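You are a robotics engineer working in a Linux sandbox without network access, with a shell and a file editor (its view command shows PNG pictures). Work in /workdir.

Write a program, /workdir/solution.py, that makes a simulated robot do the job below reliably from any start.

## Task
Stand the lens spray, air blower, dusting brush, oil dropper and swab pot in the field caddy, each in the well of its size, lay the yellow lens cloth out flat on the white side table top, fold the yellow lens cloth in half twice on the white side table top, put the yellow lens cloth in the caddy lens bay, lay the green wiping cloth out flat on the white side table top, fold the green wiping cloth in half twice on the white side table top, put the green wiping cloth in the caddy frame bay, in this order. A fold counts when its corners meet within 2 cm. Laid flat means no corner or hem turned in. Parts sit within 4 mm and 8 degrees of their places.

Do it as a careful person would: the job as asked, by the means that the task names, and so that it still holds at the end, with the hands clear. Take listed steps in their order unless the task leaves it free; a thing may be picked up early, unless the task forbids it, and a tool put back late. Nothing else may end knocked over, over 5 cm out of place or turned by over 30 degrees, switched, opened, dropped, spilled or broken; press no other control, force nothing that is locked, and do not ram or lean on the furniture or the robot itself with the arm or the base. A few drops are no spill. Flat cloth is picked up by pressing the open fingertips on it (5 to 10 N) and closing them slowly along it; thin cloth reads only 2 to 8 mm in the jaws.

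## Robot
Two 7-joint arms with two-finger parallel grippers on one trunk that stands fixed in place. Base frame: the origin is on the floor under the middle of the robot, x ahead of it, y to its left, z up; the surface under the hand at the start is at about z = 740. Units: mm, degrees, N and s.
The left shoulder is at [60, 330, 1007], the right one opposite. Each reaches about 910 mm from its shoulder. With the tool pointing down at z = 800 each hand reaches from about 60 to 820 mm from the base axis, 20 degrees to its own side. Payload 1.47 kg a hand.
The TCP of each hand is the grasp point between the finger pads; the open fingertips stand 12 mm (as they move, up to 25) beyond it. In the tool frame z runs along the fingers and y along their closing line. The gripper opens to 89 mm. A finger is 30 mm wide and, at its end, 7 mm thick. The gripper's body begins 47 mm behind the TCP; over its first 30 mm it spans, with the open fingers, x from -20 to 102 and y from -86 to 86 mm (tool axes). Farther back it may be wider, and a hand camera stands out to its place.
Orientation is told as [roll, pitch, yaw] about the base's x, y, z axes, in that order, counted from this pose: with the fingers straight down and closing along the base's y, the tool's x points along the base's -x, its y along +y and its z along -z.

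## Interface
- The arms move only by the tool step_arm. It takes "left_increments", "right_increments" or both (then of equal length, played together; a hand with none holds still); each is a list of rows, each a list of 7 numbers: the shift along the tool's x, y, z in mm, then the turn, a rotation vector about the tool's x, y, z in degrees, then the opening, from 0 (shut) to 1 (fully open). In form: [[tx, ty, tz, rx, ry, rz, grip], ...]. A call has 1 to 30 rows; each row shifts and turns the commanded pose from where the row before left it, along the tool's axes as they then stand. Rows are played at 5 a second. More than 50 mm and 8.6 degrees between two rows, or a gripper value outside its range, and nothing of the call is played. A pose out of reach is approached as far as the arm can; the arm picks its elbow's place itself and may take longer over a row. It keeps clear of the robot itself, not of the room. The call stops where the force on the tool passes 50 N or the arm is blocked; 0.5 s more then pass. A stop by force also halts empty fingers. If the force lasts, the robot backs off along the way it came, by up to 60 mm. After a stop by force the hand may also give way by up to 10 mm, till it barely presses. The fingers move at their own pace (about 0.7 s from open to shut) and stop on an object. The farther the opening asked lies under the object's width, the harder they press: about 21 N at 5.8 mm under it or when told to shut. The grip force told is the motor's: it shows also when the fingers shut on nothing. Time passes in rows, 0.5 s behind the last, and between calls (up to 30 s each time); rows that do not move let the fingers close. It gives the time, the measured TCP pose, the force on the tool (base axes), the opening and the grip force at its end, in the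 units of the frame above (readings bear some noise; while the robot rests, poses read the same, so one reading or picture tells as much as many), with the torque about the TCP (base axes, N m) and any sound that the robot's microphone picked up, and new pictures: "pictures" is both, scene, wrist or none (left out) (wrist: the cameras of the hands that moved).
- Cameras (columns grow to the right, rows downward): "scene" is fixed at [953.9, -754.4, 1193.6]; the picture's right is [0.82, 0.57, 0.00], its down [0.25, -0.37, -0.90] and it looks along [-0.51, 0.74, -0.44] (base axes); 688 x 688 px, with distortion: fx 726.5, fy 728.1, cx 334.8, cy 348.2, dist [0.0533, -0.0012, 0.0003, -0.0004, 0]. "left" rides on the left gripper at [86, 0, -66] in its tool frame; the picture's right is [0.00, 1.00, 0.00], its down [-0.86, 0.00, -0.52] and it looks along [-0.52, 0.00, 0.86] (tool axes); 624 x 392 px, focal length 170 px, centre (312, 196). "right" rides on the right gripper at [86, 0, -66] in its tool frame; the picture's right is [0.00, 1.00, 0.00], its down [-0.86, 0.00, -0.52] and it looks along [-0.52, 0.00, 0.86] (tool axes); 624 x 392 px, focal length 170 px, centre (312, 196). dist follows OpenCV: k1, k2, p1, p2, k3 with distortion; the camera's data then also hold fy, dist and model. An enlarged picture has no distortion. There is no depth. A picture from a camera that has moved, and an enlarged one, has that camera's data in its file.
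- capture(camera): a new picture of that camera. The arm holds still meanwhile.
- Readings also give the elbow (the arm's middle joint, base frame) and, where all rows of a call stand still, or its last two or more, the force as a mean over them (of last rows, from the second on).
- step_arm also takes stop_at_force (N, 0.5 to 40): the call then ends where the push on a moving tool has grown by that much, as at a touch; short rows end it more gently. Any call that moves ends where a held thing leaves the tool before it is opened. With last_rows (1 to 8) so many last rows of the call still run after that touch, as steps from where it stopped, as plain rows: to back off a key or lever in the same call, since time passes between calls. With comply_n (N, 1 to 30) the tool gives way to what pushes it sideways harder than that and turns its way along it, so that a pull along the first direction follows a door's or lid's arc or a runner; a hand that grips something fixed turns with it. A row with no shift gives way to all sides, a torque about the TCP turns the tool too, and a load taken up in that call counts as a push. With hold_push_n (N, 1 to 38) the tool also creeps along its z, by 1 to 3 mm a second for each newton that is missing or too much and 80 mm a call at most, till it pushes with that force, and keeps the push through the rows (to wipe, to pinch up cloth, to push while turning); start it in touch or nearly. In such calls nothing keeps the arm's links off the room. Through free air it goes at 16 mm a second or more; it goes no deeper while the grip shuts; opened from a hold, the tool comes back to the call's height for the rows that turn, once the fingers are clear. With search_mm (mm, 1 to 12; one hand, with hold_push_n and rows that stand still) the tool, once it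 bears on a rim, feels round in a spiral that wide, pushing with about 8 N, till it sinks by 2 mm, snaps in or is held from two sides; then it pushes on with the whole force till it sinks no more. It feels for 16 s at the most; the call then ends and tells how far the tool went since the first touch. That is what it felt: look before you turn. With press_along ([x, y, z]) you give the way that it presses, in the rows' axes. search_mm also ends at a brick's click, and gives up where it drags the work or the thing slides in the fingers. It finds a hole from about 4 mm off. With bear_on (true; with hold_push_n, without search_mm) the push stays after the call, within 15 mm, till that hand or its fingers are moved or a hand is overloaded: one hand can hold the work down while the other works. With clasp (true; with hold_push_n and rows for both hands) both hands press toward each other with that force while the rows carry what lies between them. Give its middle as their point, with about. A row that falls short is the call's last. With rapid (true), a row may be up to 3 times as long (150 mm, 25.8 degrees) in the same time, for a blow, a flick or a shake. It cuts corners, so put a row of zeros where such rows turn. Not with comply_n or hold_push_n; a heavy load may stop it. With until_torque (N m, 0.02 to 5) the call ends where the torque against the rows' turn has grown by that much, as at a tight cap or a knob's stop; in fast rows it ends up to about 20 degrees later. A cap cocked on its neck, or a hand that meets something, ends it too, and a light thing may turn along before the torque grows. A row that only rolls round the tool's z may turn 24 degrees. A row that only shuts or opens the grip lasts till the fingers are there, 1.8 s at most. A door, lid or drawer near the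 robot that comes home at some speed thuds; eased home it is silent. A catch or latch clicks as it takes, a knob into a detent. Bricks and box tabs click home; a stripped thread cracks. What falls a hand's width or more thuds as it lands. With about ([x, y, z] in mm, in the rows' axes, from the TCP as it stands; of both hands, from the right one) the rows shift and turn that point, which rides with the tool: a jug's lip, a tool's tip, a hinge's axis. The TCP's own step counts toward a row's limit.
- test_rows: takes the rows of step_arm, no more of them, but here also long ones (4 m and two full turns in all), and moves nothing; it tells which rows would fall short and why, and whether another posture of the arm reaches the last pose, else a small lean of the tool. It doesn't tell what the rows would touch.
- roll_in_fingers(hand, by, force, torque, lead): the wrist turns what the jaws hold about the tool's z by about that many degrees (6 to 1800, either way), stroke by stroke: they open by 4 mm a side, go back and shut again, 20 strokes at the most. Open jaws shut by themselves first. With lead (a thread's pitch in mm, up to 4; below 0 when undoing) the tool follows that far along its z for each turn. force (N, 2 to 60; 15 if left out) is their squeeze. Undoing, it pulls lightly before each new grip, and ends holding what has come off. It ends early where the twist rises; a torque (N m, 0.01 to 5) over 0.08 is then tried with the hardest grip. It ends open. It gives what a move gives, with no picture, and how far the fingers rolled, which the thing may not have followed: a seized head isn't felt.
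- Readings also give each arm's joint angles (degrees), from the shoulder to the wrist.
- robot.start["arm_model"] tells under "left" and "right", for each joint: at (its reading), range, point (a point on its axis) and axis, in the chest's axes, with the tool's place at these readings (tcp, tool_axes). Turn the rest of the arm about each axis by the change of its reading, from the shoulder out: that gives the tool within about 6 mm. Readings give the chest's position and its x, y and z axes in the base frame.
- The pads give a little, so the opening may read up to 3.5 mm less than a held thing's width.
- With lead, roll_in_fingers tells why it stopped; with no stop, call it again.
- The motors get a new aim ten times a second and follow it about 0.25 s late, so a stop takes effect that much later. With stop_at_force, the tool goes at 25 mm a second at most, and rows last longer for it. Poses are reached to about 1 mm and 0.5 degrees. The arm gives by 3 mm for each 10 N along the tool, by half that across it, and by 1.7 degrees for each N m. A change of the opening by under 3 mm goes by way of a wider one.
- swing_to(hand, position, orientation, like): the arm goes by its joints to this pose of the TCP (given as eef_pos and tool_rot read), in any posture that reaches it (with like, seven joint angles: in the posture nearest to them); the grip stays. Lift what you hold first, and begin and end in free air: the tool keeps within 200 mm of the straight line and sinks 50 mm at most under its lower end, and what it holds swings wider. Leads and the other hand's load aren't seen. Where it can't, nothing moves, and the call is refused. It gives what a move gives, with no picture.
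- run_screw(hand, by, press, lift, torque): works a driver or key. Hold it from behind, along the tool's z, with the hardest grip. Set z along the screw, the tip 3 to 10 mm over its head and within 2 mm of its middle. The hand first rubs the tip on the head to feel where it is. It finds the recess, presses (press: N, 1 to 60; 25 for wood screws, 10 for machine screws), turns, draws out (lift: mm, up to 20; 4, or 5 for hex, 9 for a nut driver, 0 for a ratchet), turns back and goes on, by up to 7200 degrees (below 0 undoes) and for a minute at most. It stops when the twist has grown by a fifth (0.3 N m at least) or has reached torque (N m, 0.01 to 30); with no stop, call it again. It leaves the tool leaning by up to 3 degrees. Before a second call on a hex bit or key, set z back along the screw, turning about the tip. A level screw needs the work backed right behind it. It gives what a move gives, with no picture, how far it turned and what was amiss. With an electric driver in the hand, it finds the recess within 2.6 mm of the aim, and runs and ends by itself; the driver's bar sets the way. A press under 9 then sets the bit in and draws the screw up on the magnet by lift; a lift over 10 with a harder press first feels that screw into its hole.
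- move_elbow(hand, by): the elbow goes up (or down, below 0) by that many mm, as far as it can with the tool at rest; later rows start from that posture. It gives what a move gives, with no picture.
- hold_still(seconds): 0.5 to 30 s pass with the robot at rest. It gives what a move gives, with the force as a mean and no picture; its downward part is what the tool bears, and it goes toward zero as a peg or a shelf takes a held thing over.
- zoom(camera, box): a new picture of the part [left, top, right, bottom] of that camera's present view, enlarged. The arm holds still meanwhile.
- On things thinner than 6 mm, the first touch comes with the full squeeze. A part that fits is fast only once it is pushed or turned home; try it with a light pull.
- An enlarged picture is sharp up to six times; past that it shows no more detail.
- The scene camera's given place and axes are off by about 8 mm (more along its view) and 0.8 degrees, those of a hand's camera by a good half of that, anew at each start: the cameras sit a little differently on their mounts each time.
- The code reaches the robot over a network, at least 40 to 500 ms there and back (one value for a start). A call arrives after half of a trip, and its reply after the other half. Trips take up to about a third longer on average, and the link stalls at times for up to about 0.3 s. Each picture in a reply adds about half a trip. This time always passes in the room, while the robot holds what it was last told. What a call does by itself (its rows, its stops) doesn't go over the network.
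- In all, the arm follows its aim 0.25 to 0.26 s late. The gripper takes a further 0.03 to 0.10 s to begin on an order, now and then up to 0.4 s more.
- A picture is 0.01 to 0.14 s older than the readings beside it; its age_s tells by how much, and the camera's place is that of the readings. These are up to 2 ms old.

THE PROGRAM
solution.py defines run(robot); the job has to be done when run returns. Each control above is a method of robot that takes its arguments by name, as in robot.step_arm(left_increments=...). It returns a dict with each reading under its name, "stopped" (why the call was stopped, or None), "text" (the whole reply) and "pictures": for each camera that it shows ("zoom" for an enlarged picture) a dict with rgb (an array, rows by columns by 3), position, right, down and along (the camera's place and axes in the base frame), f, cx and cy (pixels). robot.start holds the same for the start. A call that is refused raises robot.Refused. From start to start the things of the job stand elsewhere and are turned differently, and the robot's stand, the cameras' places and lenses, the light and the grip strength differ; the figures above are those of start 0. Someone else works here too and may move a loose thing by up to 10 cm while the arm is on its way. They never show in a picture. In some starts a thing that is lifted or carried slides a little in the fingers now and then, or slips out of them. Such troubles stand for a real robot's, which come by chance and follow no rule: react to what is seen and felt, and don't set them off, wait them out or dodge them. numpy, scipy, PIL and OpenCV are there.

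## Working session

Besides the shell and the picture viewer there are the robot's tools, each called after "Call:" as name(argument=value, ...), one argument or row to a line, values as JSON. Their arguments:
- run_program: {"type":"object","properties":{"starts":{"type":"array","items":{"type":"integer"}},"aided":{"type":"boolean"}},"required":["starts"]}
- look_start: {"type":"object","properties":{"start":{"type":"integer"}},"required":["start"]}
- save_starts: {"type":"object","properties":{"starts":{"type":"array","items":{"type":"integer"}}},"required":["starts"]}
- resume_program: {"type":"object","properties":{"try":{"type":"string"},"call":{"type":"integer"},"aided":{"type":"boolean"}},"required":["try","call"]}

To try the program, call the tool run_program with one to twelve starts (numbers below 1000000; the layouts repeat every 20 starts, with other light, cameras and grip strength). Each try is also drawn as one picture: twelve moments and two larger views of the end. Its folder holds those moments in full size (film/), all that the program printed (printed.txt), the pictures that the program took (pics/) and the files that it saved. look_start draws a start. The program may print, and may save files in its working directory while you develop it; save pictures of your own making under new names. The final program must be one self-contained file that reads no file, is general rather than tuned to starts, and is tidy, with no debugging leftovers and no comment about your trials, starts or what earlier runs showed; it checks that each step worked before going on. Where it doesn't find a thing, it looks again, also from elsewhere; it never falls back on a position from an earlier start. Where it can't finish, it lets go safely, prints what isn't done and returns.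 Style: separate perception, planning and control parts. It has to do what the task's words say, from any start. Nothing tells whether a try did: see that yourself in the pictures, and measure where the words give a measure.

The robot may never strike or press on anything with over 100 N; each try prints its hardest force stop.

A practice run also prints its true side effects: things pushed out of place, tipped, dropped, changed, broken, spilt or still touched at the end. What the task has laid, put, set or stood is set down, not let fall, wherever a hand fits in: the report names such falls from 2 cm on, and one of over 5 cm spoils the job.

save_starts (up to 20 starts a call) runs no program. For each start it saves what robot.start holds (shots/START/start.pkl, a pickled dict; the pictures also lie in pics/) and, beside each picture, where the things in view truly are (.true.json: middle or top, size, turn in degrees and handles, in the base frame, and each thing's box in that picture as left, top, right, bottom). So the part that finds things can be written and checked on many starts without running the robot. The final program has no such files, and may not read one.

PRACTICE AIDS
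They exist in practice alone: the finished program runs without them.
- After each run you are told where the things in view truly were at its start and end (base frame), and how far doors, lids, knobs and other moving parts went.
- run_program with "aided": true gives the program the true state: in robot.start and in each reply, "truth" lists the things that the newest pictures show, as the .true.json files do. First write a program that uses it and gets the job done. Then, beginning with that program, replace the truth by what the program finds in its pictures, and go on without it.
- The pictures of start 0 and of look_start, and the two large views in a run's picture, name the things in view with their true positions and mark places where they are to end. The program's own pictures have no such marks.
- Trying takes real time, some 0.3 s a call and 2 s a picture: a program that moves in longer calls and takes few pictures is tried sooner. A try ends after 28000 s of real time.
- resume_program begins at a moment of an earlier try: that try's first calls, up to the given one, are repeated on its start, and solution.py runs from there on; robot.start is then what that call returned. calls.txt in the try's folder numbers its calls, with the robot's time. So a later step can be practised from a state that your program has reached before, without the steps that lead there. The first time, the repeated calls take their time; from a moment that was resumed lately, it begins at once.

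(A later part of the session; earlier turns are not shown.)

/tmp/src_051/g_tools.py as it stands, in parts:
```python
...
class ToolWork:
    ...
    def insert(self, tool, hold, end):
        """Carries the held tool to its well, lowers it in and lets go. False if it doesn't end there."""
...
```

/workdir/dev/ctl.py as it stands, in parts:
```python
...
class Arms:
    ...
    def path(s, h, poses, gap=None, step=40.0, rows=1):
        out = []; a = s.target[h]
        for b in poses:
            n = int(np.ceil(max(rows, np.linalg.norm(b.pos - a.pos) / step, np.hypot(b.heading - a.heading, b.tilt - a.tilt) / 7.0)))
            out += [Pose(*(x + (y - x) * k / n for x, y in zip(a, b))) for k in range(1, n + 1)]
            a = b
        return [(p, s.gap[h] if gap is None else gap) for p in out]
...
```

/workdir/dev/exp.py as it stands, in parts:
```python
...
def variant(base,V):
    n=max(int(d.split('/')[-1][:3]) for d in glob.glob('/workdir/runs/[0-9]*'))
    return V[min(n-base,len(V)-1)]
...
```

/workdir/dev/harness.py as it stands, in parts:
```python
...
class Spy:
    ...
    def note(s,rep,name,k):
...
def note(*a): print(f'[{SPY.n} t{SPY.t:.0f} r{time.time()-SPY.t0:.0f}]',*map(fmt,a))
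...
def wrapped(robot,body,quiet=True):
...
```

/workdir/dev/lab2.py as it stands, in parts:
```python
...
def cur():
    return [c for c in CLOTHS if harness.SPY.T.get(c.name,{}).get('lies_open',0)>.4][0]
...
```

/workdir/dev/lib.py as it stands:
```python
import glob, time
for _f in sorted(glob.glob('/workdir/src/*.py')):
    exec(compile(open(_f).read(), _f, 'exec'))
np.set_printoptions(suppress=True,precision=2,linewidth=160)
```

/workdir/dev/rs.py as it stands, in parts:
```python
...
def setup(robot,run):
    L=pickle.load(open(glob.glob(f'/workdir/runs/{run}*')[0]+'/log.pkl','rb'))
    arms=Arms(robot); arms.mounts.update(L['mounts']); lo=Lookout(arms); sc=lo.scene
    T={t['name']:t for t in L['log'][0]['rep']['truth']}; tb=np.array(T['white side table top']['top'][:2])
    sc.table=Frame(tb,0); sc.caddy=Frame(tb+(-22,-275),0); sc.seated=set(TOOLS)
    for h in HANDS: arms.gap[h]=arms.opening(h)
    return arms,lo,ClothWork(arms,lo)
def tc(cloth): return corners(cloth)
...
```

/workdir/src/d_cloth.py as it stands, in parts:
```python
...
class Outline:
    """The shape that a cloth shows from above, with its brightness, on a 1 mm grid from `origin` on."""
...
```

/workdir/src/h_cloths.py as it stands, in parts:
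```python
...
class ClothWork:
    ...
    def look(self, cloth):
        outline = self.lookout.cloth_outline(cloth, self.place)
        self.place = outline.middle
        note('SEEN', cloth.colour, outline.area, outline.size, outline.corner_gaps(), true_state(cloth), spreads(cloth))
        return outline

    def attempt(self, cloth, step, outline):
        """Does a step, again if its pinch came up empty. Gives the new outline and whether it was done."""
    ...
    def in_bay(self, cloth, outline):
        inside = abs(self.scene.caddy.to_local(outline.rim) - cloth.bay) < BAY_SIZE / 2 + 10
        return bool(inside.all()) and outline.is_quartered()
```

```bash
cd /workdir; cat src/e_plan2.py; cat src/d_cloth.py
```

```text
# ======================================================================================
# Planning: the cloths' ways
# ======================================================================================

LAID_Z = 772.0  # the TCP's height with shut fingertips just over the table
CORNER_GAP = 32.0

# Where a hand pinches: its pose, the jaws' gap, and the way toward the finger that stays in place.
Pinch = namedtuple("Pinch", "pose gap anchor")
# Where a cloth was let go last, and where pinches have come up empty since.
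Memory = namedtuple("Memory", "held missed")


def pinch_at(xy, heading, gap, anchor=(0.0, 0.0), floor=0.0, tilt=0.0):
    """A pinch whose fingertips bear on this place; tilted ones do so with a corner."""
    ahead, down = turned(-tilt) @ (-13 * np.sign(tilt), fingertip(gap))
    pose = pose_at(xy - ahead * toward(heading), TABLE_Z + floor + down + 7, heading, tilt)
    return Pinch(pose, gap, np.array(anchor))


def lane_place(scene, past=0.0, least=-np.inf):
    """A place in the free strip beside the caddy, along which the cloths are laid: so far past the
    table's near edge, and at least so far ahead of the robot."""
    caddy_side = scene.caddy.to_base(box_corners(CADDY_SIZE))[:, 1].max()
    near_edge = scene.table.to_base((-TABLE_SIZE[0] / 2, 0))[0]
    return np.array([max(near_edge + past, least), caddy_side + 162])


def within_reach(hand, pose, tilts=(0, 10, -10, 20, -20, 30, -30, 40)):
    """The pose, tilted by as little more as brings it within reach, or else nearest to that."""
    return max((pose._replace(tilt=pose.tilt + tilt) for tilt in tilts),
               key=lambda trial: min(reach_margin(hand, trial), 8))


def pinches_near(hand, outline, tip, line, heading, margin, scene):
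    """The pinch nearest to a tip that has both fingertips on the cloth, the inner one along `line`
    from the outer one: at each tilt at which the hand can get there, the most upright first."""
    finger = (CORNER_GAP / 2 + 3.5) * toward(line)
    spots = outline.points[length(outline.points - tip) < 70]
    spots = spots[(np.minimum(outline.depth(spots + finger), outline.depth(spots - finger)) >= margin)
                  & over_table(scene.table, spots, 25)]
    if not len(spots):
        return []
    spot = spots[length(spots - tip).argmin()]
    if spot[1] > scene.table.origin[1] + TABLE_SIZE[1] / 2 - 95:
        return []
    in_caddy = (abs(scene.caddy.to_local(spot)) < CADDY_SIZE / 2).all()
    pinch, blocks = pinch_at(spot, heading, CORNER_GAP, toward(line), CADDY_FLOOR * in_caddy), scene.blocks()
    poses = [pinch.pose._replace(tilt=tilt) for tilt in (0, 10, -10, 20, -20, 30, -30)]
    return [pinch._replace(pose=pose) for pose in poses
            if reach_margin(hand, pose) >= 8 and clearance(pose, CORNER_GAP, blocks) >= 6]


def is_near(tip, places):
    return any(length(tip.place - place) < 55 for place in places)


def tip_worth(tip, memory):
    """The log of the odds that a tip is a corner that can be pinched."""
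    return np.log(tip.likely + 0.02) - sum(1.5 * is_near(tip, [place]) for place in memory.missed)


def pair_worth(outline, a, b, memory):
    """The log of the odds that two tips are neighbouring corners; less if they have just been held."""
    span, along = length(a.place - b.place), unit(b.place - a.place)
    across = (outline.points[::7] - a.place) @ turned(90) @ along
    beyond = min((across > 8).mean(), (across < -8).mean())
    facing = max(a.inward @ along, -b.inward @ along)
    again = is_near(a, memory.held) and is_near(b, memory.held)
    return (tip_worth(a, memory) + tip_worth(b, memory) + (min(span, CLOTH_SIDE) - 165) / 60 - again
            - 0.3 * max(span - CLOTH_SIDE - 8, 0) - 8 * beyond - 5 * max(facing - 0.87, 0))


def trails_toward_robot(outline, left, right):
    """Whether a cloth held at these places trails toward the robot once the hands stand side by side."""
    return (outline.middle - left) @ turned(90) @ (left - right) > 0


def plan_pair(outline, scene, memory, luck):
    """A Pinch for each hand, at the two tips by which the cloth is best hung out, or None."""
    heaped, choices = outline.area < 0.5 * CLOTH_SIDE ** 2, []
    for left, right in itertools.permutations(outline.tips(), 2):
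        heading, worth = wrap(bearing(left.place - right.place) - 90), pair_worth(outline, left, right, memory)
        if abs(heading) < 110 and length(left.place - right.place) > 130 and (worth > -1.6 or not heaped):
            worth += trails_toward_robot(outline, left.place, right.place) - abs(heading) / 250
            choices.append((worth + luck(), heading, left.place, right.place))
    for worth, heading, left, right in sorted(choices, key=lambda choice: -choice[0]):
        options = [pinches_near(hand, outline, tip, heading + side, heading, 13 if heaped else 9, scene)
                   for hand, tip, side in (("left", left, -90), ("right", right, 90))]
        for pair in sorted(itertools.product(*options), key=lambda two: sum(one.pose.tilt ** 2 for one in two)):
            if arms_apart({hand: pinch.pose for hand, pinch in zip(HANDS, pair)}):
                note('  pair', left, right, worth, 'best', max(c[0] for c in choices), 'h', heading, [p.pose.tilt for p in pair])
                return dict(zip(HANDS, pair))
    return None


def plan_single(outline, scene, memory, luck):
    """A Pinch for one hand, at a tip of the cloth if one can be got at, else farther in, or None."""
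    tips = sorted(outline.tips(), key=lambda tip: is_near(tip, memory.held) - tip_worth(tip, memory) - luck())
    inner = sorted(outline.points[::max(outline.area // 12, 1)], key=lambda _: luck())
    for tip in tips + [Tip(place, outline.middle - place, 0.0) for place in inner]:
        for turn, hand in itertools.product((0, 45, -45, 90), HANDS):
            line = bearing(tip.inward) + turn
            heading = easy_heading(hand, tip.place, line + 90, 180)
            for pinch in pinches_near(hand, outline, tip.place, line, heading, 13, scene):
                note('  single', hand, tip.place)
                return {hand: pinch}
    return None


def middle_of(poses):
    return np.mean([pose.pos[:2] for pose in poses.values()], axis=0)


def moved(poses, middle, z, turn=0.0):
    """The poses of hands that hold a cloth, moved as one to have their middle there, and turned."""
    return {hand: pose_at(middle + turned(turn) @ (pose.pos[:2] - middle_of(poses)), z, pose.heading + turn, pose.tilt)
            for hand, pose in poses.items()}


def carried(poses, middle, z, turn=0.0, span=None, tilted=0.0):
    """The hands moved, set this far apart, and left with this share of their tilt or as much as their
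    reach needs. Close hands lean their wrists apart."""
    result = {}
    for hand, pose in moved(poses, middle, z, turn).items():
        arm = pose.pos[:2] - middle if span is None else unit(pose.pos[:2] - middle) * span / 2
        roll = -unit(arm) @ toward(pose.heading + 90) * (1 - tilted) * np.clip((80 - length(arm)) / 3, 0, 12)
        result[hand] = within_reach(hand, pose_at(middle + arm, z, pose.heading, tilted * pose.tilt, roll))
    return result


def edge_run(scene, drop, end):
    """The places and heights by which a cloth that hangs `drop` under the TCP is let down beside the
    table and drawn up over its edge, to `end` past that. The edge combs its corners out behind it."""
    low = TABLE_Z + drop - 70
    stations = ((-35, TABLE_Z + drop + 50), (-35, low), (20, max(low - 40, 805)), (0.75 * drop, 793), (end, LAID_Z - 2))
    return [(lane_place(scene, past), z) for past, z in stations]


def homeward_run(scene):
    """The places and heights by which a hanging cloth is laid toward the robot. The run begins nearly
    level, so that the hem is drawn out behind."""
    end = lane_place(scene, 30, 345)
    stations = ((700 - end[0], 1040), (700 - end[0], 995), (265, 965), (40, 785), (0, LAID_Z - 2))
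    return [(end + (before, 0), z) for before, z in stations]


def plan_halving(outline):
    """Pinches at the middles of a flat cloth's near and far edges."""
    near, far = outline.middle_line(0.0)
    inward, heading = 14.0 * unit(far - near), bearing(far - near)
    tilt = within_reach("right", pose_at(far - inward, 905, heading), (0, 10, 15, 20)).tilt
    return {"left": pinch_at(near + inward, heading, 34.0, tilt=tilt / 2),
            "right": pinch_at(far - inward, heading, 34.0, tilt=tilt)}


def halving_run(scene):
    """The places and heights by which a cloth that hangs by its middle line is laid toward the caddy."""
    end = lane_place(scene, 148, 450) - (0, 140)
    return [(end + (0, before), z) for before, z in ((200, 905), (200, 886), (128, 862), (30, 787), (0, LAID_Z - 2))]


def plan_quartering(outline):
    """Pinches at the middles of a halved cloth's long edges. The wrists lean apart."""
    fold, hems = outline.middle_line(90.0)
    across = unit(hems - fold)
    return {"left": pinch_at(hems - 12 * across, bearing(across), 56.0, tilt=-25),
            "right": pinch_at(fold + 10 * across, bearing(-across), 56.0, tilt=-15)}


def plan_clamping(outline, gap):
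    """A pinch with a finger on each side of a quartered cloth's loose corners, on its near left."""
    tip, inward = outline.corner_toward(toward(135))
    return {"right": pinch_at(tip + 5 * inward, bearing(inward), gap)}


def run_to(end, way, stations):
    """Poses on the way to an end pose, at stations given as (distance before the end, height)."""
    return [raised(shifted_by(end, -before * toward(way)), z) for before, z in stations]


def plan_bay_run(scene, cloth, pose):
    """The lift by the loose corners, and the run that lays the cloth along the diagonal of its bay."""
    way = scene.caddy.angle - 47
    lift = run_to(pose, pose.heading + 180, ((30, 830), (110, 945), (110, 1000)))
    run = run_to(pose_at(scene.caddy.to_base(cloth.bay) + 73 * toward(way), 0, way + 180), way,
                 ((170, 1000), (170, 970), (165, 935), (135, 895), (20, 795), (0, 776)))
    return lift + run[:2], run[2:]


# ======================================================================================
# Perception: the cloths
# ======================================================================================

# A point that juts out of an outline, the way in from it, and how likely it is a bare corner of the cloth.
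Tip = namedtuple("Tip", "place inward likely")


class Outline:
    """The shape that a cloth shows from above, with its brightness, on a 1 mm grid from `origin` on."""

    def __init__(self, contour, grey, origin):
        self.mask = cv2.drawContours(np.zeros(grey.shape, np.uint8), [contour], 0, 1, -1)
        self.grey, self.origin, self.rim = grey, origin, contour[:, 0, ::-1] + origin
        self.points = np.argwhere(self.mask) + origin
        self.middle, self.area = self.points.mean(axis=0), len(self.points)
        self._depths = cv2.distanceTransform(self.mask, cv2.DIST_L2, 5)
        box = cv2.minAreaRect(self.rim.astype(np.float32))
        self.box, self.size = cv2.boxPoints(box).astype(float), np.sort(box[1])

    def _at(self, image, points):
        cells = np.moveaxis(np.asarray(points) - self.origin, -1, 0)
        return ndimage.map_coordinates(image, cells, order=1)

    def depth(self, points):
        """How far inside the outline each point lies."""
        return self._at(self._depths, points)

    def openings(self, radius):
        """The outline's inner angle at each point of its rim, judged within this radius."""
        disc = (length(plane_grid((-radius,) * 2, (radius + 1,) * 2, 1.0, 0.0)) <= radius) * 1.0
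        return 360 * self._at(cv2.filter2D(self.mask.astype(np.float32), -1, disc / disc.sum()), self.rim)

    def creases(self, points):
        """How fast the cloth's brightness changes at these points, in per cent a millimetre."""
        inner = (self._depths > 3.5).astype(np.float32)
        light, weight = (cv2.GaussianBlur(image, (0, 0), 2.5) for image in (np.log(self.grey + 4) * inner, inner))
        return 100 * self._at(np.hypot(*np.gradient(light / np.maximum(weight, 1e-3))), points)

    def tips(self):
        """A bare corner is square and evenly lit; where a fold juts out, a crease runs into the tip."""
        near, far = self.openings(16), self.openings(36)
        inner = self.points[self.depth(self.points) > 5]
        jutting, creases, tips = 165.0 - (near + far) / 2, self.creases(inner), []
        while jutting.max() > 0 and len(tips) < 10:
            index = jutting.argmax()
            place = self.rim[index]
            close = creases[length(inner - place) < 18]
            doubt = (0.067 * (abs(near[index] - 100) + abs(far[index] - 94))
                     + 0.8 * np.log(np.percentile(close, 90) + 0.1 if len(close) > 5 else 4.0))
            inward = unit(self.points[length(self.points - place) < 30].mean(axis=0) - place)
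            tips.append(Tip(place, inward, float(1 / (1 + np.exp(doubt - 3.2)))))
            jutting[length(self.rim - place) < 40] = 0.0
        return tips

    def corners(self):
        """Where the sides meet, if each goes on as it runs some way short of the corner."""
        corners = []
        for index, corner in enumerate(self.box):
            ways = unit(self.box[[index - 1, index - 3]] - corner)
            rim = (self.rim - corner) @ ways.T
            lines = []
            for along, inward in (rim.T, rim.T[::-1]):
                side = (along > 40) & (along < 125) & (inward < self.size[0] / 2)
                lines.append(np.polyfit(along[side], inward[side], 1) if side.sum() > 9 else (0, 0))
            (slope_a, offset_a), (slope_b, offset_b) = np.clip(lines, (-0.2, 0), (0.2, 30))
            corners.append(corner + np.linalg.solve([[-slope_a, 1], [1, -slope_b]],
                                                    [offset_a, offset_b]) @ ways)
        return np.array(corners)

    def corner_gaps(self):
        """How much is missing of each corner."""
        corners = self.corners()
        return length(self.rim[:, None] - corners).min(axis=0) * (self.depth(corners) == 0)

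    def middle_line(self, way):
        """The two ends of the line that halves the outline and runs most nearly along this bearing."""
        middles = (self.box + np.roll(self.box, 1, axis=0)) / 2
        middle = middles.mean(axis=0)
        along = max(unit(middles - middle), key=lambda each: each @ toward(way))
        ends = (self.rim[abs((self.rim - middle) @ turned(90) @ along) < 25] - middle) @ along
        return [middle + np.median(ends[side * ends > 0]) * along for side in (-1, 1)]

    def corner_toward(self, way):
        """The tip of the corner that points most nearly this way, and the diagonal from it inward."""
        index = (self.box @ way).argmax()
        inward = unit(self.box[index - 2] - self.box[index])
        along = self.points @ inward
        end = self.points[along < along.min() + 20].mean(axis=0)
        return end + (along.min() + 3 - end @ inward) * inward, inward

    def is_flat(self):
        return (self.size[0] > CLOTH_SIDE - 10 and self.area > 0.925 * CLOTH_SIDE ** 2
                and self.corner_gaps().max() < 12)

    def is_halved(self):
        return (abs(self.size - (CLOTH_SIDE / 2, CLOTH_SIDE)).max() < 14
                and self.area > 0.92 * self.size.prod())

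    def is_quartered(self):
        return abs(self.size - CLOTH_SIDE / 2).max() < 22 and self.area > 0.8 * self.size.prod()


def over_table(table, points, margin):
    return (abs(table.to_local(points)) < TABLE_SIZE / 2 - margin).all(axis=-1)


def find_cloth(views, cloth, table):
    """Roughly where a cloth lies on the table, as its middle and radius, or None."""
    points = table_grid(table, TABLE_Z + 10)
    seen = sum(view.sample(view.free, points) for view in views)
    votes = sum(view.sample(view.paint(cloth.colour) * view.free, points) for view in views)
    labels, count = ndimage.label(votes > 0.5 * np.maximum(seen, 1.0))
    patch = max((points[labels == label, :2] for label in range(1, count + 1)), key=len, default=[])
    if len(patch) < 120:
        return None
    return patch.mean(axis=0), float(np.percentile(length(patch - patch.mean(axis=0)), 90))


def find_outline(view, cloth, table, place):
    """A cloth's outline round a place seen from above (or None), and whether all of it shows."""
    grid = plane_grid(place[:2] - 330, place[:2] + 330, 1.0, place[2])
    mask = (view.sample(view.paint(cloth.colour), grid) > 0.5) & over_table(table, grid, -20)
    mask = cv2.morphologyEx(mask.astype(np.uint8), cv2.MORPH_CLOSE, np.ones((3, 3)))
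    contours, _ = cv2.findContours(mask, cv2.RETR_EXTERNAL, cv2.CHAIN_APPROX_NONE)
    contour = max(contours, key=cv2.contourArea, default=None)
    if contour is None or cv2.contourArea(contour) < 2000:
        return None, False
    shown = ndimage.binary_erosion(view.sample(view.free, grid) > 0.99, np.ones((7, 7)))
    whole = bool(shown[contour[:, 0, 1], contour[:, 0, 0]].all())
    return Outline(contour, view.sample(view.grey, grid), grid[0, 0, :2]), whole
```

```bash
cd /workdir; cat dev/lab2.py; cat dev/whole.py; cat dev/harness.py 2>/dev/null | head -120; cat src/i_job.py
```

```text
from exp import *
def cur():
    return [c for c in CLOTHS if harness.SPY.T.get(c.name,{}).get('lies_open',0)>.4][0]
def tilted(xy,heading,tilt,gap):
    """pinch whose lowest fingertip corner bears at xy"""
    t=np.radians(tilt); tip=fingertip(gap); ahead=tip*np.sin(t)-np.sign(t)*13*np.cos(t); down=tip*np.cos(t)+13*abs(np.sin(t))
    return Pinch(pose_at(xy-ahead*toward(heading),TABLE_Z+down+7,heading,tilt),gap,np.zeros(2))
def ends(o):
    m=o.edge_middles(); F=m[m[:,0].argmax()]; N=m[m[:,0].argmin()]; u=unit(F-N)
    rim=o.rim[abs((o.rim-N)@turned(90)@u)<25]; d=(rim-N)@u; N=N+u*np.median(d[d<60]); F=F+u*(np.median(d[d>60])-length(F-m[m[:,0].argmin()]))
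    return F,N,u
def pinch_only(w,hand,pin,push,hover=860,peekat=None):
    arms=w.arms
    arms.go(hand,arms.lifted(hand,900),raised(shifted_by(pin.pose,60*toward(pin.pose.heading)*(hand=='left')),900),gap=pin.gap)
    arms.go(hand,raised(pin.pose,815),rest=2)
    if peekat is not None: peek(arms,hand,peekat,80)
    arms.go(hand,raised(pin.pose,pin.pose.pos[2]+12),pin.pose,rest=1,step=20)
    note('at',arms.position(hand)-pin.pose.pos,arms.force(hand))
    arms.set_gaps([hand],pin.gap,3,hold_push_n=push)
    if peekat is not None: peek(arms,hand,peekat,60)
    gaps=[*np.linspace(pin.gap,8,int(pin.gap/5)+1)[1:],0.,0.,0.,0.]
    arms.play({hand:[(shifted_by(arms.pose[hand],pin.anchor*(pin.gap-max(g,2))/2),g) for g in gaps]},hold_push_n=push)
    note('pinched',hand,arms.opening(hand),arms.position(hand))
def lay_y(w,c,way=-1,peeks=True,st=((250,905),(250,890),(150,862),(40,785),(0,772)),endy=-75):
    arms=w.arms; P=w.held(HANDS); mid=np.mean([p.pos[:2] for p in P.values()],axis=0); end=np.array([mid[0]-20,lane_place(w.scene)[1]+endy])
    K=lambda xy,z:{h:pose_at(p.pos[:2]+xy-mid,z,*p[1:]) for h,p in P.items()}
    w.move(K(mid,850),K(mid,905),step=30,rest=2); look_t(arms,c,'hang','left')
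    if peeks: scene_peek(arms.robot,np.r_[mid,840],130)
    w.move(K(end-(0,way*st[0][0]),st[0][1]),step=30,rest=2)
    w.move(*(K(end-(0,way*b),z) for b,z in st[1:]),step=30)
    w.release(HANDS,20.); w.place=end-(0,way*60)
def e3(w,c,o,lift=45,gapF=50.,gapN=70.,tF=-15,tN=-25,pushN=4,peeks=True,**k):
    arms=w.arms; F,N,u=ends(o); h=bearing(u); note('ends',F,N)
    w.lookout.free_hand('right'); pinch_only(w,'right',tilted(F-10*u,h,tF,gapF),8.)
    arms.go('right',raised(arms.pose['right'],arms.pose['right'].pos[2]+lift),step=15,rest=1)
    pinch_only(w,'left',tilted(N+16*u,h-180,tN,gapN),pushN,peekat=N+20*u if peeks else None)
    lay_y(w,c,peeks=peeks,**k); o=w.look(c); note('RESULT %.0f/%.0f'%(spread(c),spread(c,3))); return o
def single_edge(w,c,o,t0=-30,rel=57,early=70,gap=62.,inset=11,peeks=False,end=260):
    arms=w.arms; F,N,u=ends(o); h=bearing(u); note('ends',F,N)
    w.lookout.free_hand('right'); pinch_only(w,'right',tilted(F-inset*u,h,t0,gap),8.); p=arms.pose['right']; P=F-inset*u
    lift=[pose_at(P-b*u,z,h,t0+t*early/70) for b,z,t in ((0,783,12),(8,813,32),(30,853,55),(55,893,70),(65,960,70))]
    run=[pose_at(pl,max(z,774),90,t0+rel) for pl,z in edge_run(w.scene,185,end)]
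    w.move(*({'right':q} for q in lift+[pose_at(lane_place(w.scene,60,400),975,30,t0+rel),run[0]]),rest=3); look_t(arms,c,'hang')
    if peeks:
        for q in run[1:]: w.move({'right':q},step=32); scene_peek(arms.robot,np.r_[run[1].pos[:2]+(60,0),800],170)
    else: w.move(*({'right':q} for q in run[1:]),step=32)
    w.release(['right'],18.); w.place=run[-1].pos[:2]+(-75,10); o=w.look(c); note('RESULT %.0f/%.0f'%(spread(c),spread(c,3))); return o
import sys; sys.path.insert(0,'/workdir/dev')
from harness import *
def body(robot):
    lib.FOLDING_TRIES=2; lib.LAYING_TRIES=8
    lib.run(robot)
def run(robot): wrapped(robot,body)
import lib, pickle, traceback, os
from lib import *
class Spy:
    def __init__(s,robot):
        s.r=robot; s.start=robot.start; s.Refused=robot.Refused; s.T={}; s.log=[]; s.n=0; s.t=0; s.t0=time.time(); s.note(robot.start,'start',{})
    def note(s,rep,name,k):
        for t in rep.get('truth',[]): s.T[t['name']]=t
        s.t=rep.get('t',s.t)
        pics={c:{a:b for a,b in p.items() if a!='rgb'} for c,p in rep.get('pictures',{}).items()}
        s.log.append(dict(n=s.n,name=name,args={a:b for a,b in k.items() if 'incre' not in a},rep={a:b for a,b in rep.items() if a not in('pictures','arm_model')},pics=pics))
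        if rep.get('stopped') and 'as was asked' not in rep['stopped']: print(f'  [{s.n}] STOP:',rep['stopped'][:160])
        for l in rep['text'].split('\n'):
            if name!='start' and not l.startswith(('left_','right_','chest','t:')) and 'joints allow' not in l and 'stopped in' not in l and 'times; it has' not in l and 'mean' not in l and 'so far' not in l and l.strip(): print(f'  [{s.n}] >',l[:200])
        return rep
    def __getattr__(s,n):
        def f(**k):
            rep=getattr(s.r,n)(**k); s.n+=1
            return s.note(rep,n,k)
        return f
SPY=None
def fmt(a):
    if isinstance(a,(float,np.floating)): return '%.2f'%a
    if isinstance(a,np.ndarray): return str(np.round(a,1).tolist()).replace(' ','')
    if isinstance(a,dict): return ' '.join(f'{k}:{fmt(v)}' for k,v in a.items())
    if isinstance(a,(tuple,list)): return '('+' '.join(fmt(v) for v in a)+')'
    return str(a)
def note(*a): print(f'[{SPY.n} t{SPY.t:.0f} r{time.time()-SPY.t0:.0f}]',*map(fmt,a))
def truth(thing,n=2): return np.array(SPY.T.get(thing.name,{}).get('centre',[np.nan]*3)[:n])
def truth_tilt(thing): return SPY.T.get(thing.name,{}).get('tilt')
def corners(cloth): return np.array(SPY.T.get(cloth.name,{}).get('own_corners',[[np.nan]*3]*4))
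def true_state(cloth):
    t=SPY.T.get(cloth.name)
    return '' if t is None else f"open {t['lies_open']} top {t['top_z']} "+str([[int(v) for v in c] for c in t['own_corners']]).replace(' ','')
def spreads(cloth):
    C=corners(cloth)
    if np.isnan(C).any(): return ''
    D=length(C[:,None]-C); X=length((C[:,None]-C)[...,:2]); t=SPY.T[cloth.name]['lies_open']
    if D.max()<90: return 'SP %.0f/%.0f'%(X.max(),D.max())
    return 'PAIRS %.0f'%np.sort(D,1)[:,1].max() if t<.6 and np.sort(D,1)[:,1].max()<60 else ''
def hang_state(arms):
    if not SPY.T: return ''
    arms.look('right'); c=max(CLOTHS,key=lambda c:corners(c)[:,2].max()); m=(arms.position('left')+arms.position('right'))/2
    return str([[int(v) for v in q] for q in corners(c)-m]).replace(' ','')
def true_now(arms,c):
    if not SPY.T: return ''
    arms.look('right'); return spreads(c)
lib.true_now=true_now
lib.spreads=spreads
lib.note,lib.truth,lib.truth_tilt,lib.corners,lib.true_state=note,truth,truth_tilt,corners,true_state
def wrapped(robot,body,quiet=True):
    global SPY
    SPY=Spy(robot); made=[]
    if 'arm_model' not in robot.start: robot.start['arm_model']=pickle.load(open('/workdir/shots/0/start.pkl','rb'))['arm_model']
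    robot.start.setdefault('chest position',[0,0,1007.2]); init=Arms.__init__
    def hook(s,r): init(s,r); made.append(s)
    Arms.__init__=hook
    try: body(SPY)
    except Exception: traceback.print_exc(file=__import__('sys').stdout)
    pickle.dump(dict(log=SPY.log,mounts=made[0].mounts if made else None),open('log.pkl','wb'))
    note('END'); print(' '*600)
    if quiet: print(' '*2100)


# ======================================================================================
# The job
# ======================================================================================

def clear_hands(arms, lookout, tools):
    """Sets down whatever a hand still holds, and parks both hands."""
    for hand in HANDS:
        if arms.gap[hand] < arms.opening(hand) - 1.0:
            tools.give_up_load(hand)
    lookout.visit(FULL_GAP / 2, "none", **PARK)


def run(robot):
    arms = Arms(robot)
    lookout = Lookout(arms)
    tools, cloths = ToolWork(arms, lookout), ClothWork(arms, lookout)
    steps = [("look over the table", lookout.first_look),
             ("stand the five tools in their wells", tools.stand_in_wells)]
    steps += [(f"lay flat, fold and stow the {cloth.name}", functools.partial(cloths.stow, cloth))
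              for cloth in CLOTHS]
    try:
        while steps:
            steps[0][1]()
            print("Done:", steps.pop(0)[0])
    except (Trouble, robot.Refused) as trouble:
        print("Stopped:", trouble)
        for name, _ in steps:
            print("Not done:", name)
    clear_hands(arms, lookout, tools)
```

```bash
cd /workdir; cat dev/exp.py | head -90; cat dev/pr.sh dev/res.sh dev/last.py; ls runs | tail -20; cat src/f_arms.py
```

```text
from rs import *
import glob
def variant(base,V):
    n=max(int(d.split('/')[-1][:3]) for d in glob.glob('/workdir/runs/[0-9]*'))
    return V[min(n-base,len(V)-1)]
def look_t(arms,c,label,hand='right'):
    arms.look(hand); note(label,'sp %.0f/%.0f'%(spread(c),spread(c,3)),true_state(c))
def iron(w,o,hand='right',push=8):
    arms=w.arms; b=o.box[np.argsort(o.box[:,0])][2:]; b=b[np.argsort(b[:,1])]; u=unit(b[1]-b[0]); inw=turned(90)@u
    for s in np.linspace(22,length(b[1]-b[0])-22,6):
        p=pose_at(b[0]+s*u+8*inw,PINCH_Z+20,bearing(u))
        arms.go(hand,raised(p,max(arms.pose[hand].pos[2],800)) if s>23 else raised(p,900),p,gap=0.)
        arms.go(hand,raised(p,762),stop_at_force=push); arms.go(hand,raised(p,800))
def quarter(w,c,o,gap=40.,inset=16,tilt=45,skew=0,push=8,log=True,slow=1.,early=0):
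    arms=w.arms; m=o.edge_middles(); f=m[m[:,0].argmax()]; inw=unit(o.box.mean(0)-f)
    if not w.pinch({'right':Pinch(pose_at(f+inset*inw,PINCH_Z+(gap>50)*3,bearing(-inw)),gap,np.zeros(2))},push=push): return
    pose=arms.pose['right']; run=[p._replace(tilt=tilt,heading=90+skew,pos=p.pos+(0,0,0)) for p in plan_quarter_run(w.scene)]
    if early: w.glide(*[pose_at(pose.pos[:2]+d*inw,768+h,pose.heading,min(t,early)) for d,h,t in ((0,15,12),(8,45,32),(30,85,55),(55,125,70),(65,172,70))],run[0],rest=1)
    else: w.glide(pose_at(pose.pos[:2]+10*inw,850,pose.heading,.3*tilt),pose_at(pose.pos[:2]+40*inw,940,.7*pose.heading+.3*(90+skew),.8*tilt),run[0],rest=1,step=44*slow)
    if log: look_t(arms,c,'hang')
    w.glide(*run[1:],step=35*slow)
    w.release(['right'],20.); w.place=run[-1].pos[:2]-(64,0); o=w.look(c); note('RESULT %.0f/%.0f'%(spread(c),spread(c,3))); return o
def leaned(pose,way,ang):
    """fingers trail behind a hand that moves along way"""
    R=Rotation.from_rotvec(np.radians(ang)*np.r_[toward(way+90),0]).as_matrix()@tool_axes(*pose[1:])
    h,d,r=Rotation.from_matrix(R).as_euler('ZYX',degrees=True)
    return Pose(pose.pos,pose.heading+wrap(h-pose.heading),-d,wrap(r-180))
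def quarter2(w,c,o,gap=62.,inset=16,tilt=52,early=70,lean=0,st=((245,935),(220,905),(135,865),(30,788),(0,774)),head=90):
    arms=w.arms; m=o.edge_middles(); f=m[m[:,0].argmax()]; inw=unit(o.box.mean(0)-f)
    if not w.pinch({'right':Pinch(pose_at(f+inset*inw,PINCH_Z+2,bearing(-inw)),gap,np.zeros(2))},push=8): return
    pose=arms.pose['right']; end=plan_quarter_run(w.scene)[-1].pos[:2]+(-5,0)
    run=[leaned(pose_at(end-(b,0),z+lean*.3*(z<780),head,tilt),0,lean*k) for (b,z),k in zip(st,(0,.2,.6,1,1))]
    w.glide(*[pose_at(pose.pos[:2]+d*inw,768+h,pose.heading,min(t,early)) for d,h,t in ((0,15,12),(8,45,32),(30,85,55),(55,125,70),(65,172,70))],run[0],rest=1)
    look_t(arms,c,'hang'); w.glide(*run[1:],step=35)
    w.release(['right'],20.); w.place=end-(64,0); o=w.look(c); note('RESULT %.0f/%.0f'%(spread(c),spread(c,3))); return o
def jog(w,c,o,depth=20,to=24,gap=80.):
    arms=w.arms; i=o.box[:,0].argmin(); u=unit(o.box[i-2]-o.box[i]); tip=tc(c)[:,:2].mean(0); P=tip+(depth-15)*u
    w.lookout.free_hand('right'); p=pose_at(P,800,bearing(u)); arms.go('right',raised(p,900),p,gap=gap); arms.go('right',raised(p,750),stop_at_force=2)
    z0=arms.position('right')[2]+fingertip(0)-fingertip(gap)-fingertip(0)+1.0
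    arms.play({'right':[(raised(p,z0+fingertip(g)),g) for g in [*np.linspace(gap,to,8),to,to,*np.linspace(to,gap,4)]]})
    arms.go('right',raised(p,850)); o=w.look(c); note('JOG %.0f/%.0f'%(spread(c),spread(c,3))); return o
def flank(w,c,o,side=-1,inner=34,gap=50,roll=1.5,push=5,way=180):
    arms=w.arms; i=o.box[:,0].argmax(); j=max(((i+1)%4,(i-1)%4),key=lambda k:side*o.box[k][1]); e=(o.box[i]+o.box[j])/2; u=unit(o.box.mean(0)-e)
    near=o.rim[abs((o.rim-e)@turned(90)@u)<15]; e=e+u*((near-e)@u).min()
    H=easy_heading('right',e,bearing(u)+90,180)
    if not sweep(w,'right',e,u,inner=inner,gap=gap,push=push,roll=roll,head=H): return
    look_t(arms,c,'pinched'); p=arms.pose['right']; B=w.scene.caddy.to_base(c.bay); H2=easy_heading('right',B,H+way-bearing(-u)); f=toward(way); end=B+40*f
    run=[pose_at(end-b*f,z,H2) for b,z in ((115,925),(112,880),(95,860),(20,795),(0,777))]
    w.glide(pose_at(p.pos[:2]+20*u,820,H),pose_at(p.pos[:2]+70*u,900,H),pose_at(p.pos[:2]+70*u,925,H+.2*(H2-H)),run[0],rest=1)
    look_t(arms,c,'hang'); scene_peek(arms.robot,arms.position('right')-(0,0,70),120); w.glide(*run[1:],step=30); w.release(['right'],20.); w.place=B; o=w.look(c); note('BAY %.0f/%.0f'%(spread(c),spread(c,3))); return o
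def tipcarry(w,c,o,mode='diag',inner=30,gap=48,roll=3.,push=6,cover=20,tilt=0,way=-133,rel=20.):
    arms=w.arms; i=o.box[:,0].argmin(); u=unit(o.box[i-2]-o.box[i]); C=tc(c)[:,:2]; tip=C.mean(0)
    if mode=='diag': H=wrap(bearing(u)-90); ok=sweep(w,'right',tip,u,inner=inner,gap=gap,push=push,roll=roll,head=H)
    if mode=='side': H=bearing(u); ok=w.pinch({'right':Pinch(pose_at(tip+(cover-15)*u,PINCH_Z+4,H),70.,np.zeros(2))},push=4)
    if not ok: return
    look_t(arms,c,'pinched'); p=arms.pose['right']; B=w.scene.caddy.to_base(c.bay); H2=easy_heading('right',B,H+way-bearing(-u)); f=toward(way); end=B+66*f
    run=[pose_at(end-b*f,z,H2,tilt) for b,z in ((170,970),(165,935),(135,895),(20,795),(0,776))]
    w.glide(pose_at(p.pos[:2]+30*u,830,H),pose_at(p.pos[:2]+110*u,945,H),pose_at(p.pos[:2]+110*u,970,H+.2*(H2-H)),run[0],rest=1)
    look_t(arms,c,'hang'); scene_peek(arms.robot,arms.position('right')-(0,0,90),130); w.glide(*run[1:],step=30); w.release(['right'],rel); w.place=B; o=w.look(c); note('BAY %.0f/%.0f'%(spread(c),spread(c,3))); return o
for r in "$@"; do for d in /workdir/runs/${r}_*; do echo "== $(basename $d)"; cut -c1-200 $d/printed.txt | grep -v "^ *$" | grep -v "> taken\|END\|out of reach"; grep -c "out of reach" $d/printed.txt; done; done
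for r in "$@"; do grep -v '^\s*$' /workdir/runs/${r}_*/printed.txt | grep -v -E '^.2 t|taken|release|untwist|END|lean' | cut -c1-190; done; date
import sys,glob,os; sys.path.insert(0,'/workdir/dev')
from sheet import sheet
n=int(sys.argv[1]); f=[x for r in sys.argv[2:] for x in sorted(glob.glob(f'/workdir/runs/{r}*/pics/*zoom.png'))[-n:]]
sheet(f,'/workdir/viz/s0.png',4,.55,labels=[x.split('/')[3][:3]+' '+os.path.basename(x)[:3] for x in f])
051_start142
051_start143
051_start144
051_start145
051_start146
051_start147
051_start148
051_start149
051_start150
051_start151
052_start149
053_start149
054_start149
055_start150
056_start145
057_start148
058_start151
059_start148
060_start148
061_start151
# ======================================================================================
# Control: the arms
# ======================================================================================

ROW_SHIFT, ROW_TURN, ROWS_A_CALL = 48.0, 8.3, 30
LEFT_LEAN = (22.0, 56.0)  # keeps the left elbow away from the wall beside the table


class Arms:
    """Moves the hands from Pose to Pose and takes their cameras' pictures."""

    def __init__(self, robot):
        self.robot, self.reply = robot, robot.start
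        self.models = {hand: ArmModel(robot.start, hand) for hand in HANDS}
        self.mounts = {hand: np.zeros(6) for hand in HANDS}
        self.gap = {hand: FULL_GAP for hand in HANDS}
        self.aim, self.pose = {}, {}
        for hand in HANDS:
            self._take_reading(hand)

    def _take_reading(self, hand):
        """Goes on from where the hand is measured to be. The wrist joint tells the heading's lap."""
        pos, axes = self.aim[hand] = read_pose(self.reply, hand)
        wrist = self.joints(hand)[6] * (1 if hand == "left" else -1)
        about = bearing(pos - SHOULDER[hand]) + wrist
        heading, dip, roll = Rotation.from_matrix(axes).as_euler("ZYX", degrees=True)
        self.pose[hand] = Pose(pos, about + wrap(heading - about), -dip, wrap(roll - 180.0))

    def _follow_reading(self, hand):
        """Keeps the believed command near the readings, so that small misses don't add up."""
        (pos, axes), (read_pos, read_axes) = self.aim[hand], read_pose(self.reply, hand)
        turn = Rotation.from_matrix(axes.T @ read_axes).as_rotvec()
        if length(read_pos - pos) > 8.0 or length(turn) > np.radians(3.0):
            self._take_reading(hand)
        else:
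            self.aim[hand] = (pos + 0.25 * (read_pos - pos),
                              axes @ Rotation.from_rotvec(0.25 * turn).as_matrix())

    def position(self, hand):
        return np.array(self.reply[hand + "_eef_pos"], float)

    def lifted(self, hand, z):
        """The hand's present pose, raised to this height if it is lower; a long arm draws back for it."""
        pose = raised(self.pose[hand], max(self.pose[hand].pos[2], z))
        back = 5 * unit((SHOULDER[hand] - pose.pos)[:2])
        while 0 < reach_margin(hand, shifted_by(pose, back)) - reach_margin(hand, pose) and reach_margin(hand, pose) < 8:
            pose = shifted_by(pose, back)
        return pose

    def force(self, hand):
        return np.array(self.reply[hand + "_force"], float)

    def joints(self, hand):
        return np.array(self.reply[hand + "_joint angles"], float)

    def opening(self, hand):
        return float(self.reply[hand + "_finger_gap"])

    def play(self, tracks, **options):
        """Plays equally long lists of (Pose, gap), one for each hand. Gives the reason of a stop, if any."""
        while any(tracks.values()):
            count, rows = ROWS_A_CALL, {}
            if "left" in tracks:
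                count = self._mind_left_elbow([pose for pose, _ in tracks["left"][:count]])
            for hand, track in tracks.items():
                pos, axes = self.aim[hand]
                rows[hand + "_increments"] = []
                for pose, gap in track[:count]:
                    shift = axes.T @ (pose.pos - pos)
                    turn = Rotation.from_matrix(axes.T @ tool_axes(*pose[1:]))
                    turn = turn.as_rotvec(degrees=True)
                    shift *= min(1.0, ROW_SHIFT / max(length(shift), 1e-9))
                    turn *= min(1.0, ROW_TURN / max(length(turn), 1e-9))
                    rows[hand + "_increments"].append(np.r_[shift, turn, gap / FULL_GAP].tolist())
                    pos = pos + axes @ shift
                    axes = axes @ Rotation.from_rotvec(turn, degrees=True).as_matrix()
                self.aim[hand], self.pose[hand], self.gap[hand] = (pos, axes), pose, gap
            self.reply = self.robot.step_arm(**rows, **options)
            fell_short = re.search(r"out of reach.*?row (\d+)", self.reply["text"])
            count = int(fell_short[1]) if fell_short else count
            for hand in tracks:
                if self.reply["stopped"] or fell_short or "hold_push_n" in options:
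                    self._take_reading(hand)
                else:
                    self._follow_reading(hand)
            if self.reply["stopped"]:
                return self.reply["stopped"]
            tracks = {hand: track[count:] for hand, track in tracks.items()}
        return None

    def follow(self, routes, gap=None, step=44.0, eased=False, rest=0, **options):
        """Takes each hand through its list of poses, in step with the other one."""
        keys = np.array([[np.hstack(pose) for pose in (self.pose[hand], *route)]
                         for hand, route in routes.items()])
        legs = np.diff(keys, axis=1)
        effort = np.maximum(length(legs[..., :3]) / step, length(legs[..., 3:]) / 7.8).max(axis=0)
        if eased:
            marks = np.r_[0.0, np.cumsum(effort + 1e-6)]
            count = int(np.ceil(marks[-1] * np.pi / 2))
            times = marks[-1] * (1 - np.cos(np.pi * np.arange(1, count + 1) / count)) / 2
        else:
            marks = np.r_[0.0, np.cumsum(np.maximum(np.ceil(effort), 1))]
            times = np.arange(1, marks[-1] + 1)
        times = np.r_[times, [marks[-1]] * rest]
        tracks = {}
        for hand, key in zip(routes, keys):
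            states = np.array([np.interp(times, marks, column) for column in key.T]).T
            opening = self.gap[hand] if gap is None else gap
            tracks[hand] = [(Pose(state[:3], *state[3:]), opening) for state in states]
        return self.play(tracks, **options)

    def go(self, hand, *poses, **options):
        return self.follow({hand: poses}, **options)

    def set_gaps(self, hands, gap, rows=1, **options):
        """Opens or shuts the fingers evenly over so many rows."""
        return self.play({hand: [(self.pose[hand], float(value))
                                 for value in np.linspace(self.gap[hand], gap, rows + 1)[1:]]
                          for hand in hands}, **options)

    def reached(self, hand, pose, within=6.0):
        return length(self.position(hand) - pose.pos) < within

    def _mind_left_elbow(self, poses):
        """Sets the left elbow so that it keeps its lean; gives for how many of these poses it will."""
        low, high = LEFT_LEAN
        for may_set in (True, False):
            leans = self.models["left"].leans_along(self.joints("left"), poses)
            strays = (leans < min(low, leans[0] - 3)) | (leans > max(high, leans[0] + 3))
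            if not strays.any():
                return len(poses)
            if may_set:
                self.lean_elbow("left", np.clip(leans[0] + (low + high - leans.min() - leans.max()) / 2,
                                                low + 3, high - 3))
        return max(int(strays.argmax()) - 1, 2)

    def lean_elbow(self, hand, goal):
        model, angles = self.models[hand], self.joints(hand)
        overturned = hand == "left" and angles[1] > 0 and angles[0] > 0
        if overturned:
            angles = wrap(angles * (1, -1, 1, 1, 1, 1, 1) + (180, 0, 180, 0, 0, 0, 0))
        lean, wanted = model.lean(angles), model.with_lean(angles, goal)
        if lean < 10 or overturned: note('  lean', hand, lean, goal, model.lean(wanted), overturned)
        if lean < 10 or overturned:
            self._swing(hand, wanted)
        elif abs(lean - model.lean(wanted)) > 4:
            elbows = [model.links(each)[0][3] for each in (angles, wanted)]
            self.reply = self.robot.move_elbow(hand=hand, by=float(elbows[1][2] - elbows[0][2]))

    def untwist_right_arm(self):
        """Brings the right arm back to its plain posture if it has begun to wind up. Needs free air."""
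        angles, pose = self.joints("right"), self.pose["right"]
        ahead = bearing(pose.pos - SHOULDER["right"])
        if abs(self.models["right"].lean(angles)) > 12 or max(abs(angles[2]), abs(angles[4])) > 70:
            note('  untwist', angles)
            self._swing("right", np.array([ahead, 0, 0, 120, 0, 70, ahead - pose.heading]))

    def _swing(self, hand, like):
        try:
            self.reply = self.robot.swing_to(hand=hand, position=self.reply[hand + "_eef_pos"],
                                             orientation=self.reply[hand + "_tool_rot"],
                                             like=like.tolist())
        except self.robot.Refused:
            return
        self._take_reading(hand)

    def views(self):
        """The hand pictures that came with the last reply."""
        return [View(picture, hand, self.reply, self.mounts)
                for hand, picture in self.reply["pictures"].items() if hand in HANDS]

    def look(self, hand, points=None):
        """A new picture of a hand's camera, enlarged to frame the points if any are given."""
        if points is None:
            picture = self.robot.capture(camera=hand)["pictures"][hand]
        else:
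            box = framing_box(*read_pose(self.reply, hand), points)
            picture = self.robot.zoom(camera=hand, box=box)["pictures"]["zoom"]
        return View(picture, hand, self.reply, self.mounts)
```

```bash
cd /workdir; cat dev/rs.py; cat dev/lib.py | head -30; cat > solution.py <<'E'
import sys; sys.path.insert(0,'/workdir/dev')
from lab2 import *
def body(robot):
    src=variant(62,['051_start148','051_start151','051_start150'])
    arms,lo,w=setup(robot,src); c=cur(); w.place=tc(c).mean(0)[:2]; o=w.look(c)
    for step,ok in ((w.halve,Outline.is_halved),(w.quarter,Outline.is_quartered),(w.even_corners,Outline.is_quartered),(w.put_in_bay,lambda s:w.in_bay(c,s))):
        o,done=w.attempt(c,step,o); note('STEP',step.__name__,done,ok(o))
        if not (done and ok(o)): break
def run(robot): wrapped(robot,body)
E
```

```text
from harness import *
import harness, glob
def setup(robot,run):
    L=pickle.load(open(glob.glob(f'/workdir/runs/{run}*')[0]+'/log.pkl','rb'))
    arms=Arms(robot); arms.mounts.update(L['mounts']); lo=Lookout(arms); sc=lo.scene
    T={t['name']:t for t in L['log'][0]['rep']['truth']}; tb=np.array(T['white side table top']['top'][:2])
    sc.table=Frame(tb,0); sc.caddy=Frame(tb+(-22,-275),0); sc.seated=set(TOOLS)
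    for h in HANDS: arms.gap[h]=arms.opening(h)
    return arms,lo,ClothWork(arms,lo)
def tc(cloth): return corners(cloth)
def spread(cloth,dim=2):
    C=tc(cloth)[:,:dim]; return max(length(a-b) for a in C for b in C)
def peek(arms,hand,p,r=90):
    p=np.array(p,float); p=np.r_[p,760][:3]
    return arms.look(hand,[p+(a,b,c) for a in(-r,r) for b in(-r,r) for c in(-r/2,r/2)])
def scene_peek(robot,p,r=120):
    pic=robot.start['pictures'].get('scene') or pickle.load(open('/workdir/shots/0/start.pkl','rb'))['pictures']['scene']
    d=np.array(p,float)-pic['position']; z=d@pic['along']; u=pic['cx']+pic['f']*(d@pic['right'])/z; v=pic['cy']+pic['f']*(d@pic['down'])/z; k=pic['f']*r/z
    robot.zoom(camera='scene',box=[int(max(u-k,0)),int(max(v-k,0)),int(min(u+k,687)),int(min(v+k,687))])
def bull(w,hand,tip,inward,inner=26,gap=44,push=6,both=False,head=None):
    """outer finger on the table beyond tip; inner finger on the cloth"""
    P=tip+inward*(inner-gap/2); H=easy_heading(hand,P,bearing(inward)+90,180) if head is None else head
    return w.pinch({hand:Pinch(pose_at(P,PINCH_Z,H),gap,np.zeros(2) if both else inward)},push=push)
def sweep(w,hand,edge,inward,inner=26,gap=44,push=6,roll=0.,tilt=0.,head=None,anchor=1.):
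    """outer finger beyond the edge, lower by roll"""
    H=easy_heading(hand,edge,bearing(inward)+90,180) if head is None else head
    sgn=np.sign(toward(H-90)@-inward)   # +y finger is the outer one
    P=edge+inward*(inner-gap/2)-inward*22*np.sin(np.radians(roll))-toward(H)*22*np.sin(np.radians(tilt))
    return w.pinch({hand:Pinch(pose_at(P,PINCH_Z,H,tilt,sgn*roll),gap,anchor*inward)},push=push)
import glob, time
for _f in sorted(glob.glob('/workdir/src/*.py')):
    exec(compile(open(_f).read(), _f, 'exec'))
np.set_printoptions(suppress=True,precision=2,linewidth=160)
```

Call:
resume_program(
  try="051_start148",
  call=169,
  aided=true,
)

```text
start 148: the program ran to its end; ended at 333 s after 7 calls; force stops 0; side effects: lens cloth is still touched; picture: runs/062_start148/film.png
truly, at the start (base frame, mm): dusting brush middle [279.0, -21.0, 785.0], turned -9.0 degrees; lens spray middle [399.0, 25.0, 790.0], turned -123.0 degrees; oil dropper middle [564.0, 3.0, 772.0], turned 16.0 degrees; air blower middle [466.0, -20.0, 799.0], turned 77.0 degrees; swab pot middle [322.0, 143.0, 780.0], turned 116.0 degrees; yellow lens cloth middle [367.0, 313.0, 755.0], its own corners [[290.0, 347.0, 741.0], [341.0, 320.0, 741.0], [447.0, 216.0, 741.0], [305.0, 314.0, 760.0]], 27% lying open; white side table top top [510.0, 99.0, 740.0], turned -90.0 degrees; caddy lens bay top [344.0, -177.0, 744.0], turned -90.0 degrees; green wiping cloth middle [514.0, 323.0, 757.0], its own corners [[548.0, 371.0, 741.0], [571.0, 303.0, 742.0], [555.0, 306.0, 780.0], [421.0, 348.0, 741.0]], 26% lying open; caddy frame bay top [509.0, -177.0, 744.0], turned -90.0 degrees; field caddy middle [488.0, -177.0, 757.0], turned -90.0 degrees; stub aerial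 middle [445.0, -349.0, 795.0], turned -90.0 degrees; stub aerial middle [445.0, -393.0, 795.0], turned -90.0 degrees; green key cap middle [283.0, -365.0, 775.0], turned -90.0 degrees; bench scale middle [595.0, -385.0, 769.0], turned -90.0 degrees; round cell middle [385.0, -415.0, 781.0], turned -90.0 degrees
truly, at the end (base frame, mm): dusting brush middle [617.0, -117.0, 789.0], turned -32.0 degrees; lens spray middle [615.0, -176.0, 793.0], turned -153.0 degrees; oil dropper middle [616.0, -236.0, 776.0], turned -8.0 degrees; air blower middle [681.0, -135.0, 803.0], turned 58.0 degrees; swab pot middle [681.0, -220.0, 784.0], turned 49.0 degrees; yellow lens cloth middle [447.0, 136.0, 819.0], its own corners [[320.0, 144.0, 766.0], [327.0, 130.0, 765.0], [571.0, 132.0, 757.0], [566.0, 135.0, 763.0]], 10% lying open; white side table top top [510.0, 99.0, 740.0], turned -90.0 degrees; caddy lens bay top [344.0, -177.0, 744.0], turned -90.0 degrees; green wiping cloth middle [514.0, 323.0, 757.0], its own corners [[548.0, 371.0, 741.0], [571.0, 303.0, 742.0], [555.0, 306.0, 780.0], [421.0, 348.0, 741.0]], 26% lying open; caddy frame bay top [509.0, -177.0, 744.0], turned -90.0 degrees; field caddy middle [488.0, -177.0, 757.0], turned -90.0 degrees
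truly, parts that move: bench scale tare button slides from 0 (shut) to 2 (open) mm: -0 at the start, -0 to -0 on the way, -0 at the end
```

```bash
cd /workdir; cat runs/062_start148/printed.txt | grep -v '^ *$' | cut -c1-220; cat runs/062_start148/calls.txt | tail -12
```

```text
[2 t315 r2] SEEN yellow 60321 [250.6,253.9] [5.5,6.8,4.6,6.8] open 0.94 top 752.0 [[322,191,741],[343,-49,744],[586,-42,741],[568,206,741]] 
[6 t330 r35]   pinched ((2.00 [352.3,72.3,765.8]) (2.00 [568.6,86.5,765.9]))
Traceback (most recent call last):
  File "/workdir/dev/harness.py", line 57, in wrapped
    try: body(SPY)
         ~~~~^^^^^
  File "solution.py", line 7, in body
    o,done=w.attempt(c,step,o); note('STEP',step.__name__,done,ok(o))
           ~~~~~~~~~^^^^^^^^^^
  File "/workdir/src/h_cloths.py", line 44, in attempt
    done = step(cloth, outline)
  File "/workdir/src/h_cloths.py", line 189, in halve
    note('  hangs', hang_state(self.arms))
                    ^^^^^^^^^^
NameError: name 'hang_state' is not defined
[7 t333 r47] END
165 308.1 s step_arm
166 309.1 s move_elbow
167 312.3 s step_arm
168 313.3 s swing_to
169 313.4 s zoom
170 315.1 s step_arm
171 315.1 s zoom
172 318.3 s step_arm
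173 320.1 s step_arm
174 321.2 s step_arm
175 329.8 s step_arm
176 333.0 s step_arm
```

```bash
cd /workdir; sed -i 's/^lib.true_now=true_now/lib.true_now=true_now; lib.hang_state=hang_state/' dev/harness.py; sed -i 's/variant(62,/variant(63,/' solution.py
```

```text
(no output)
```

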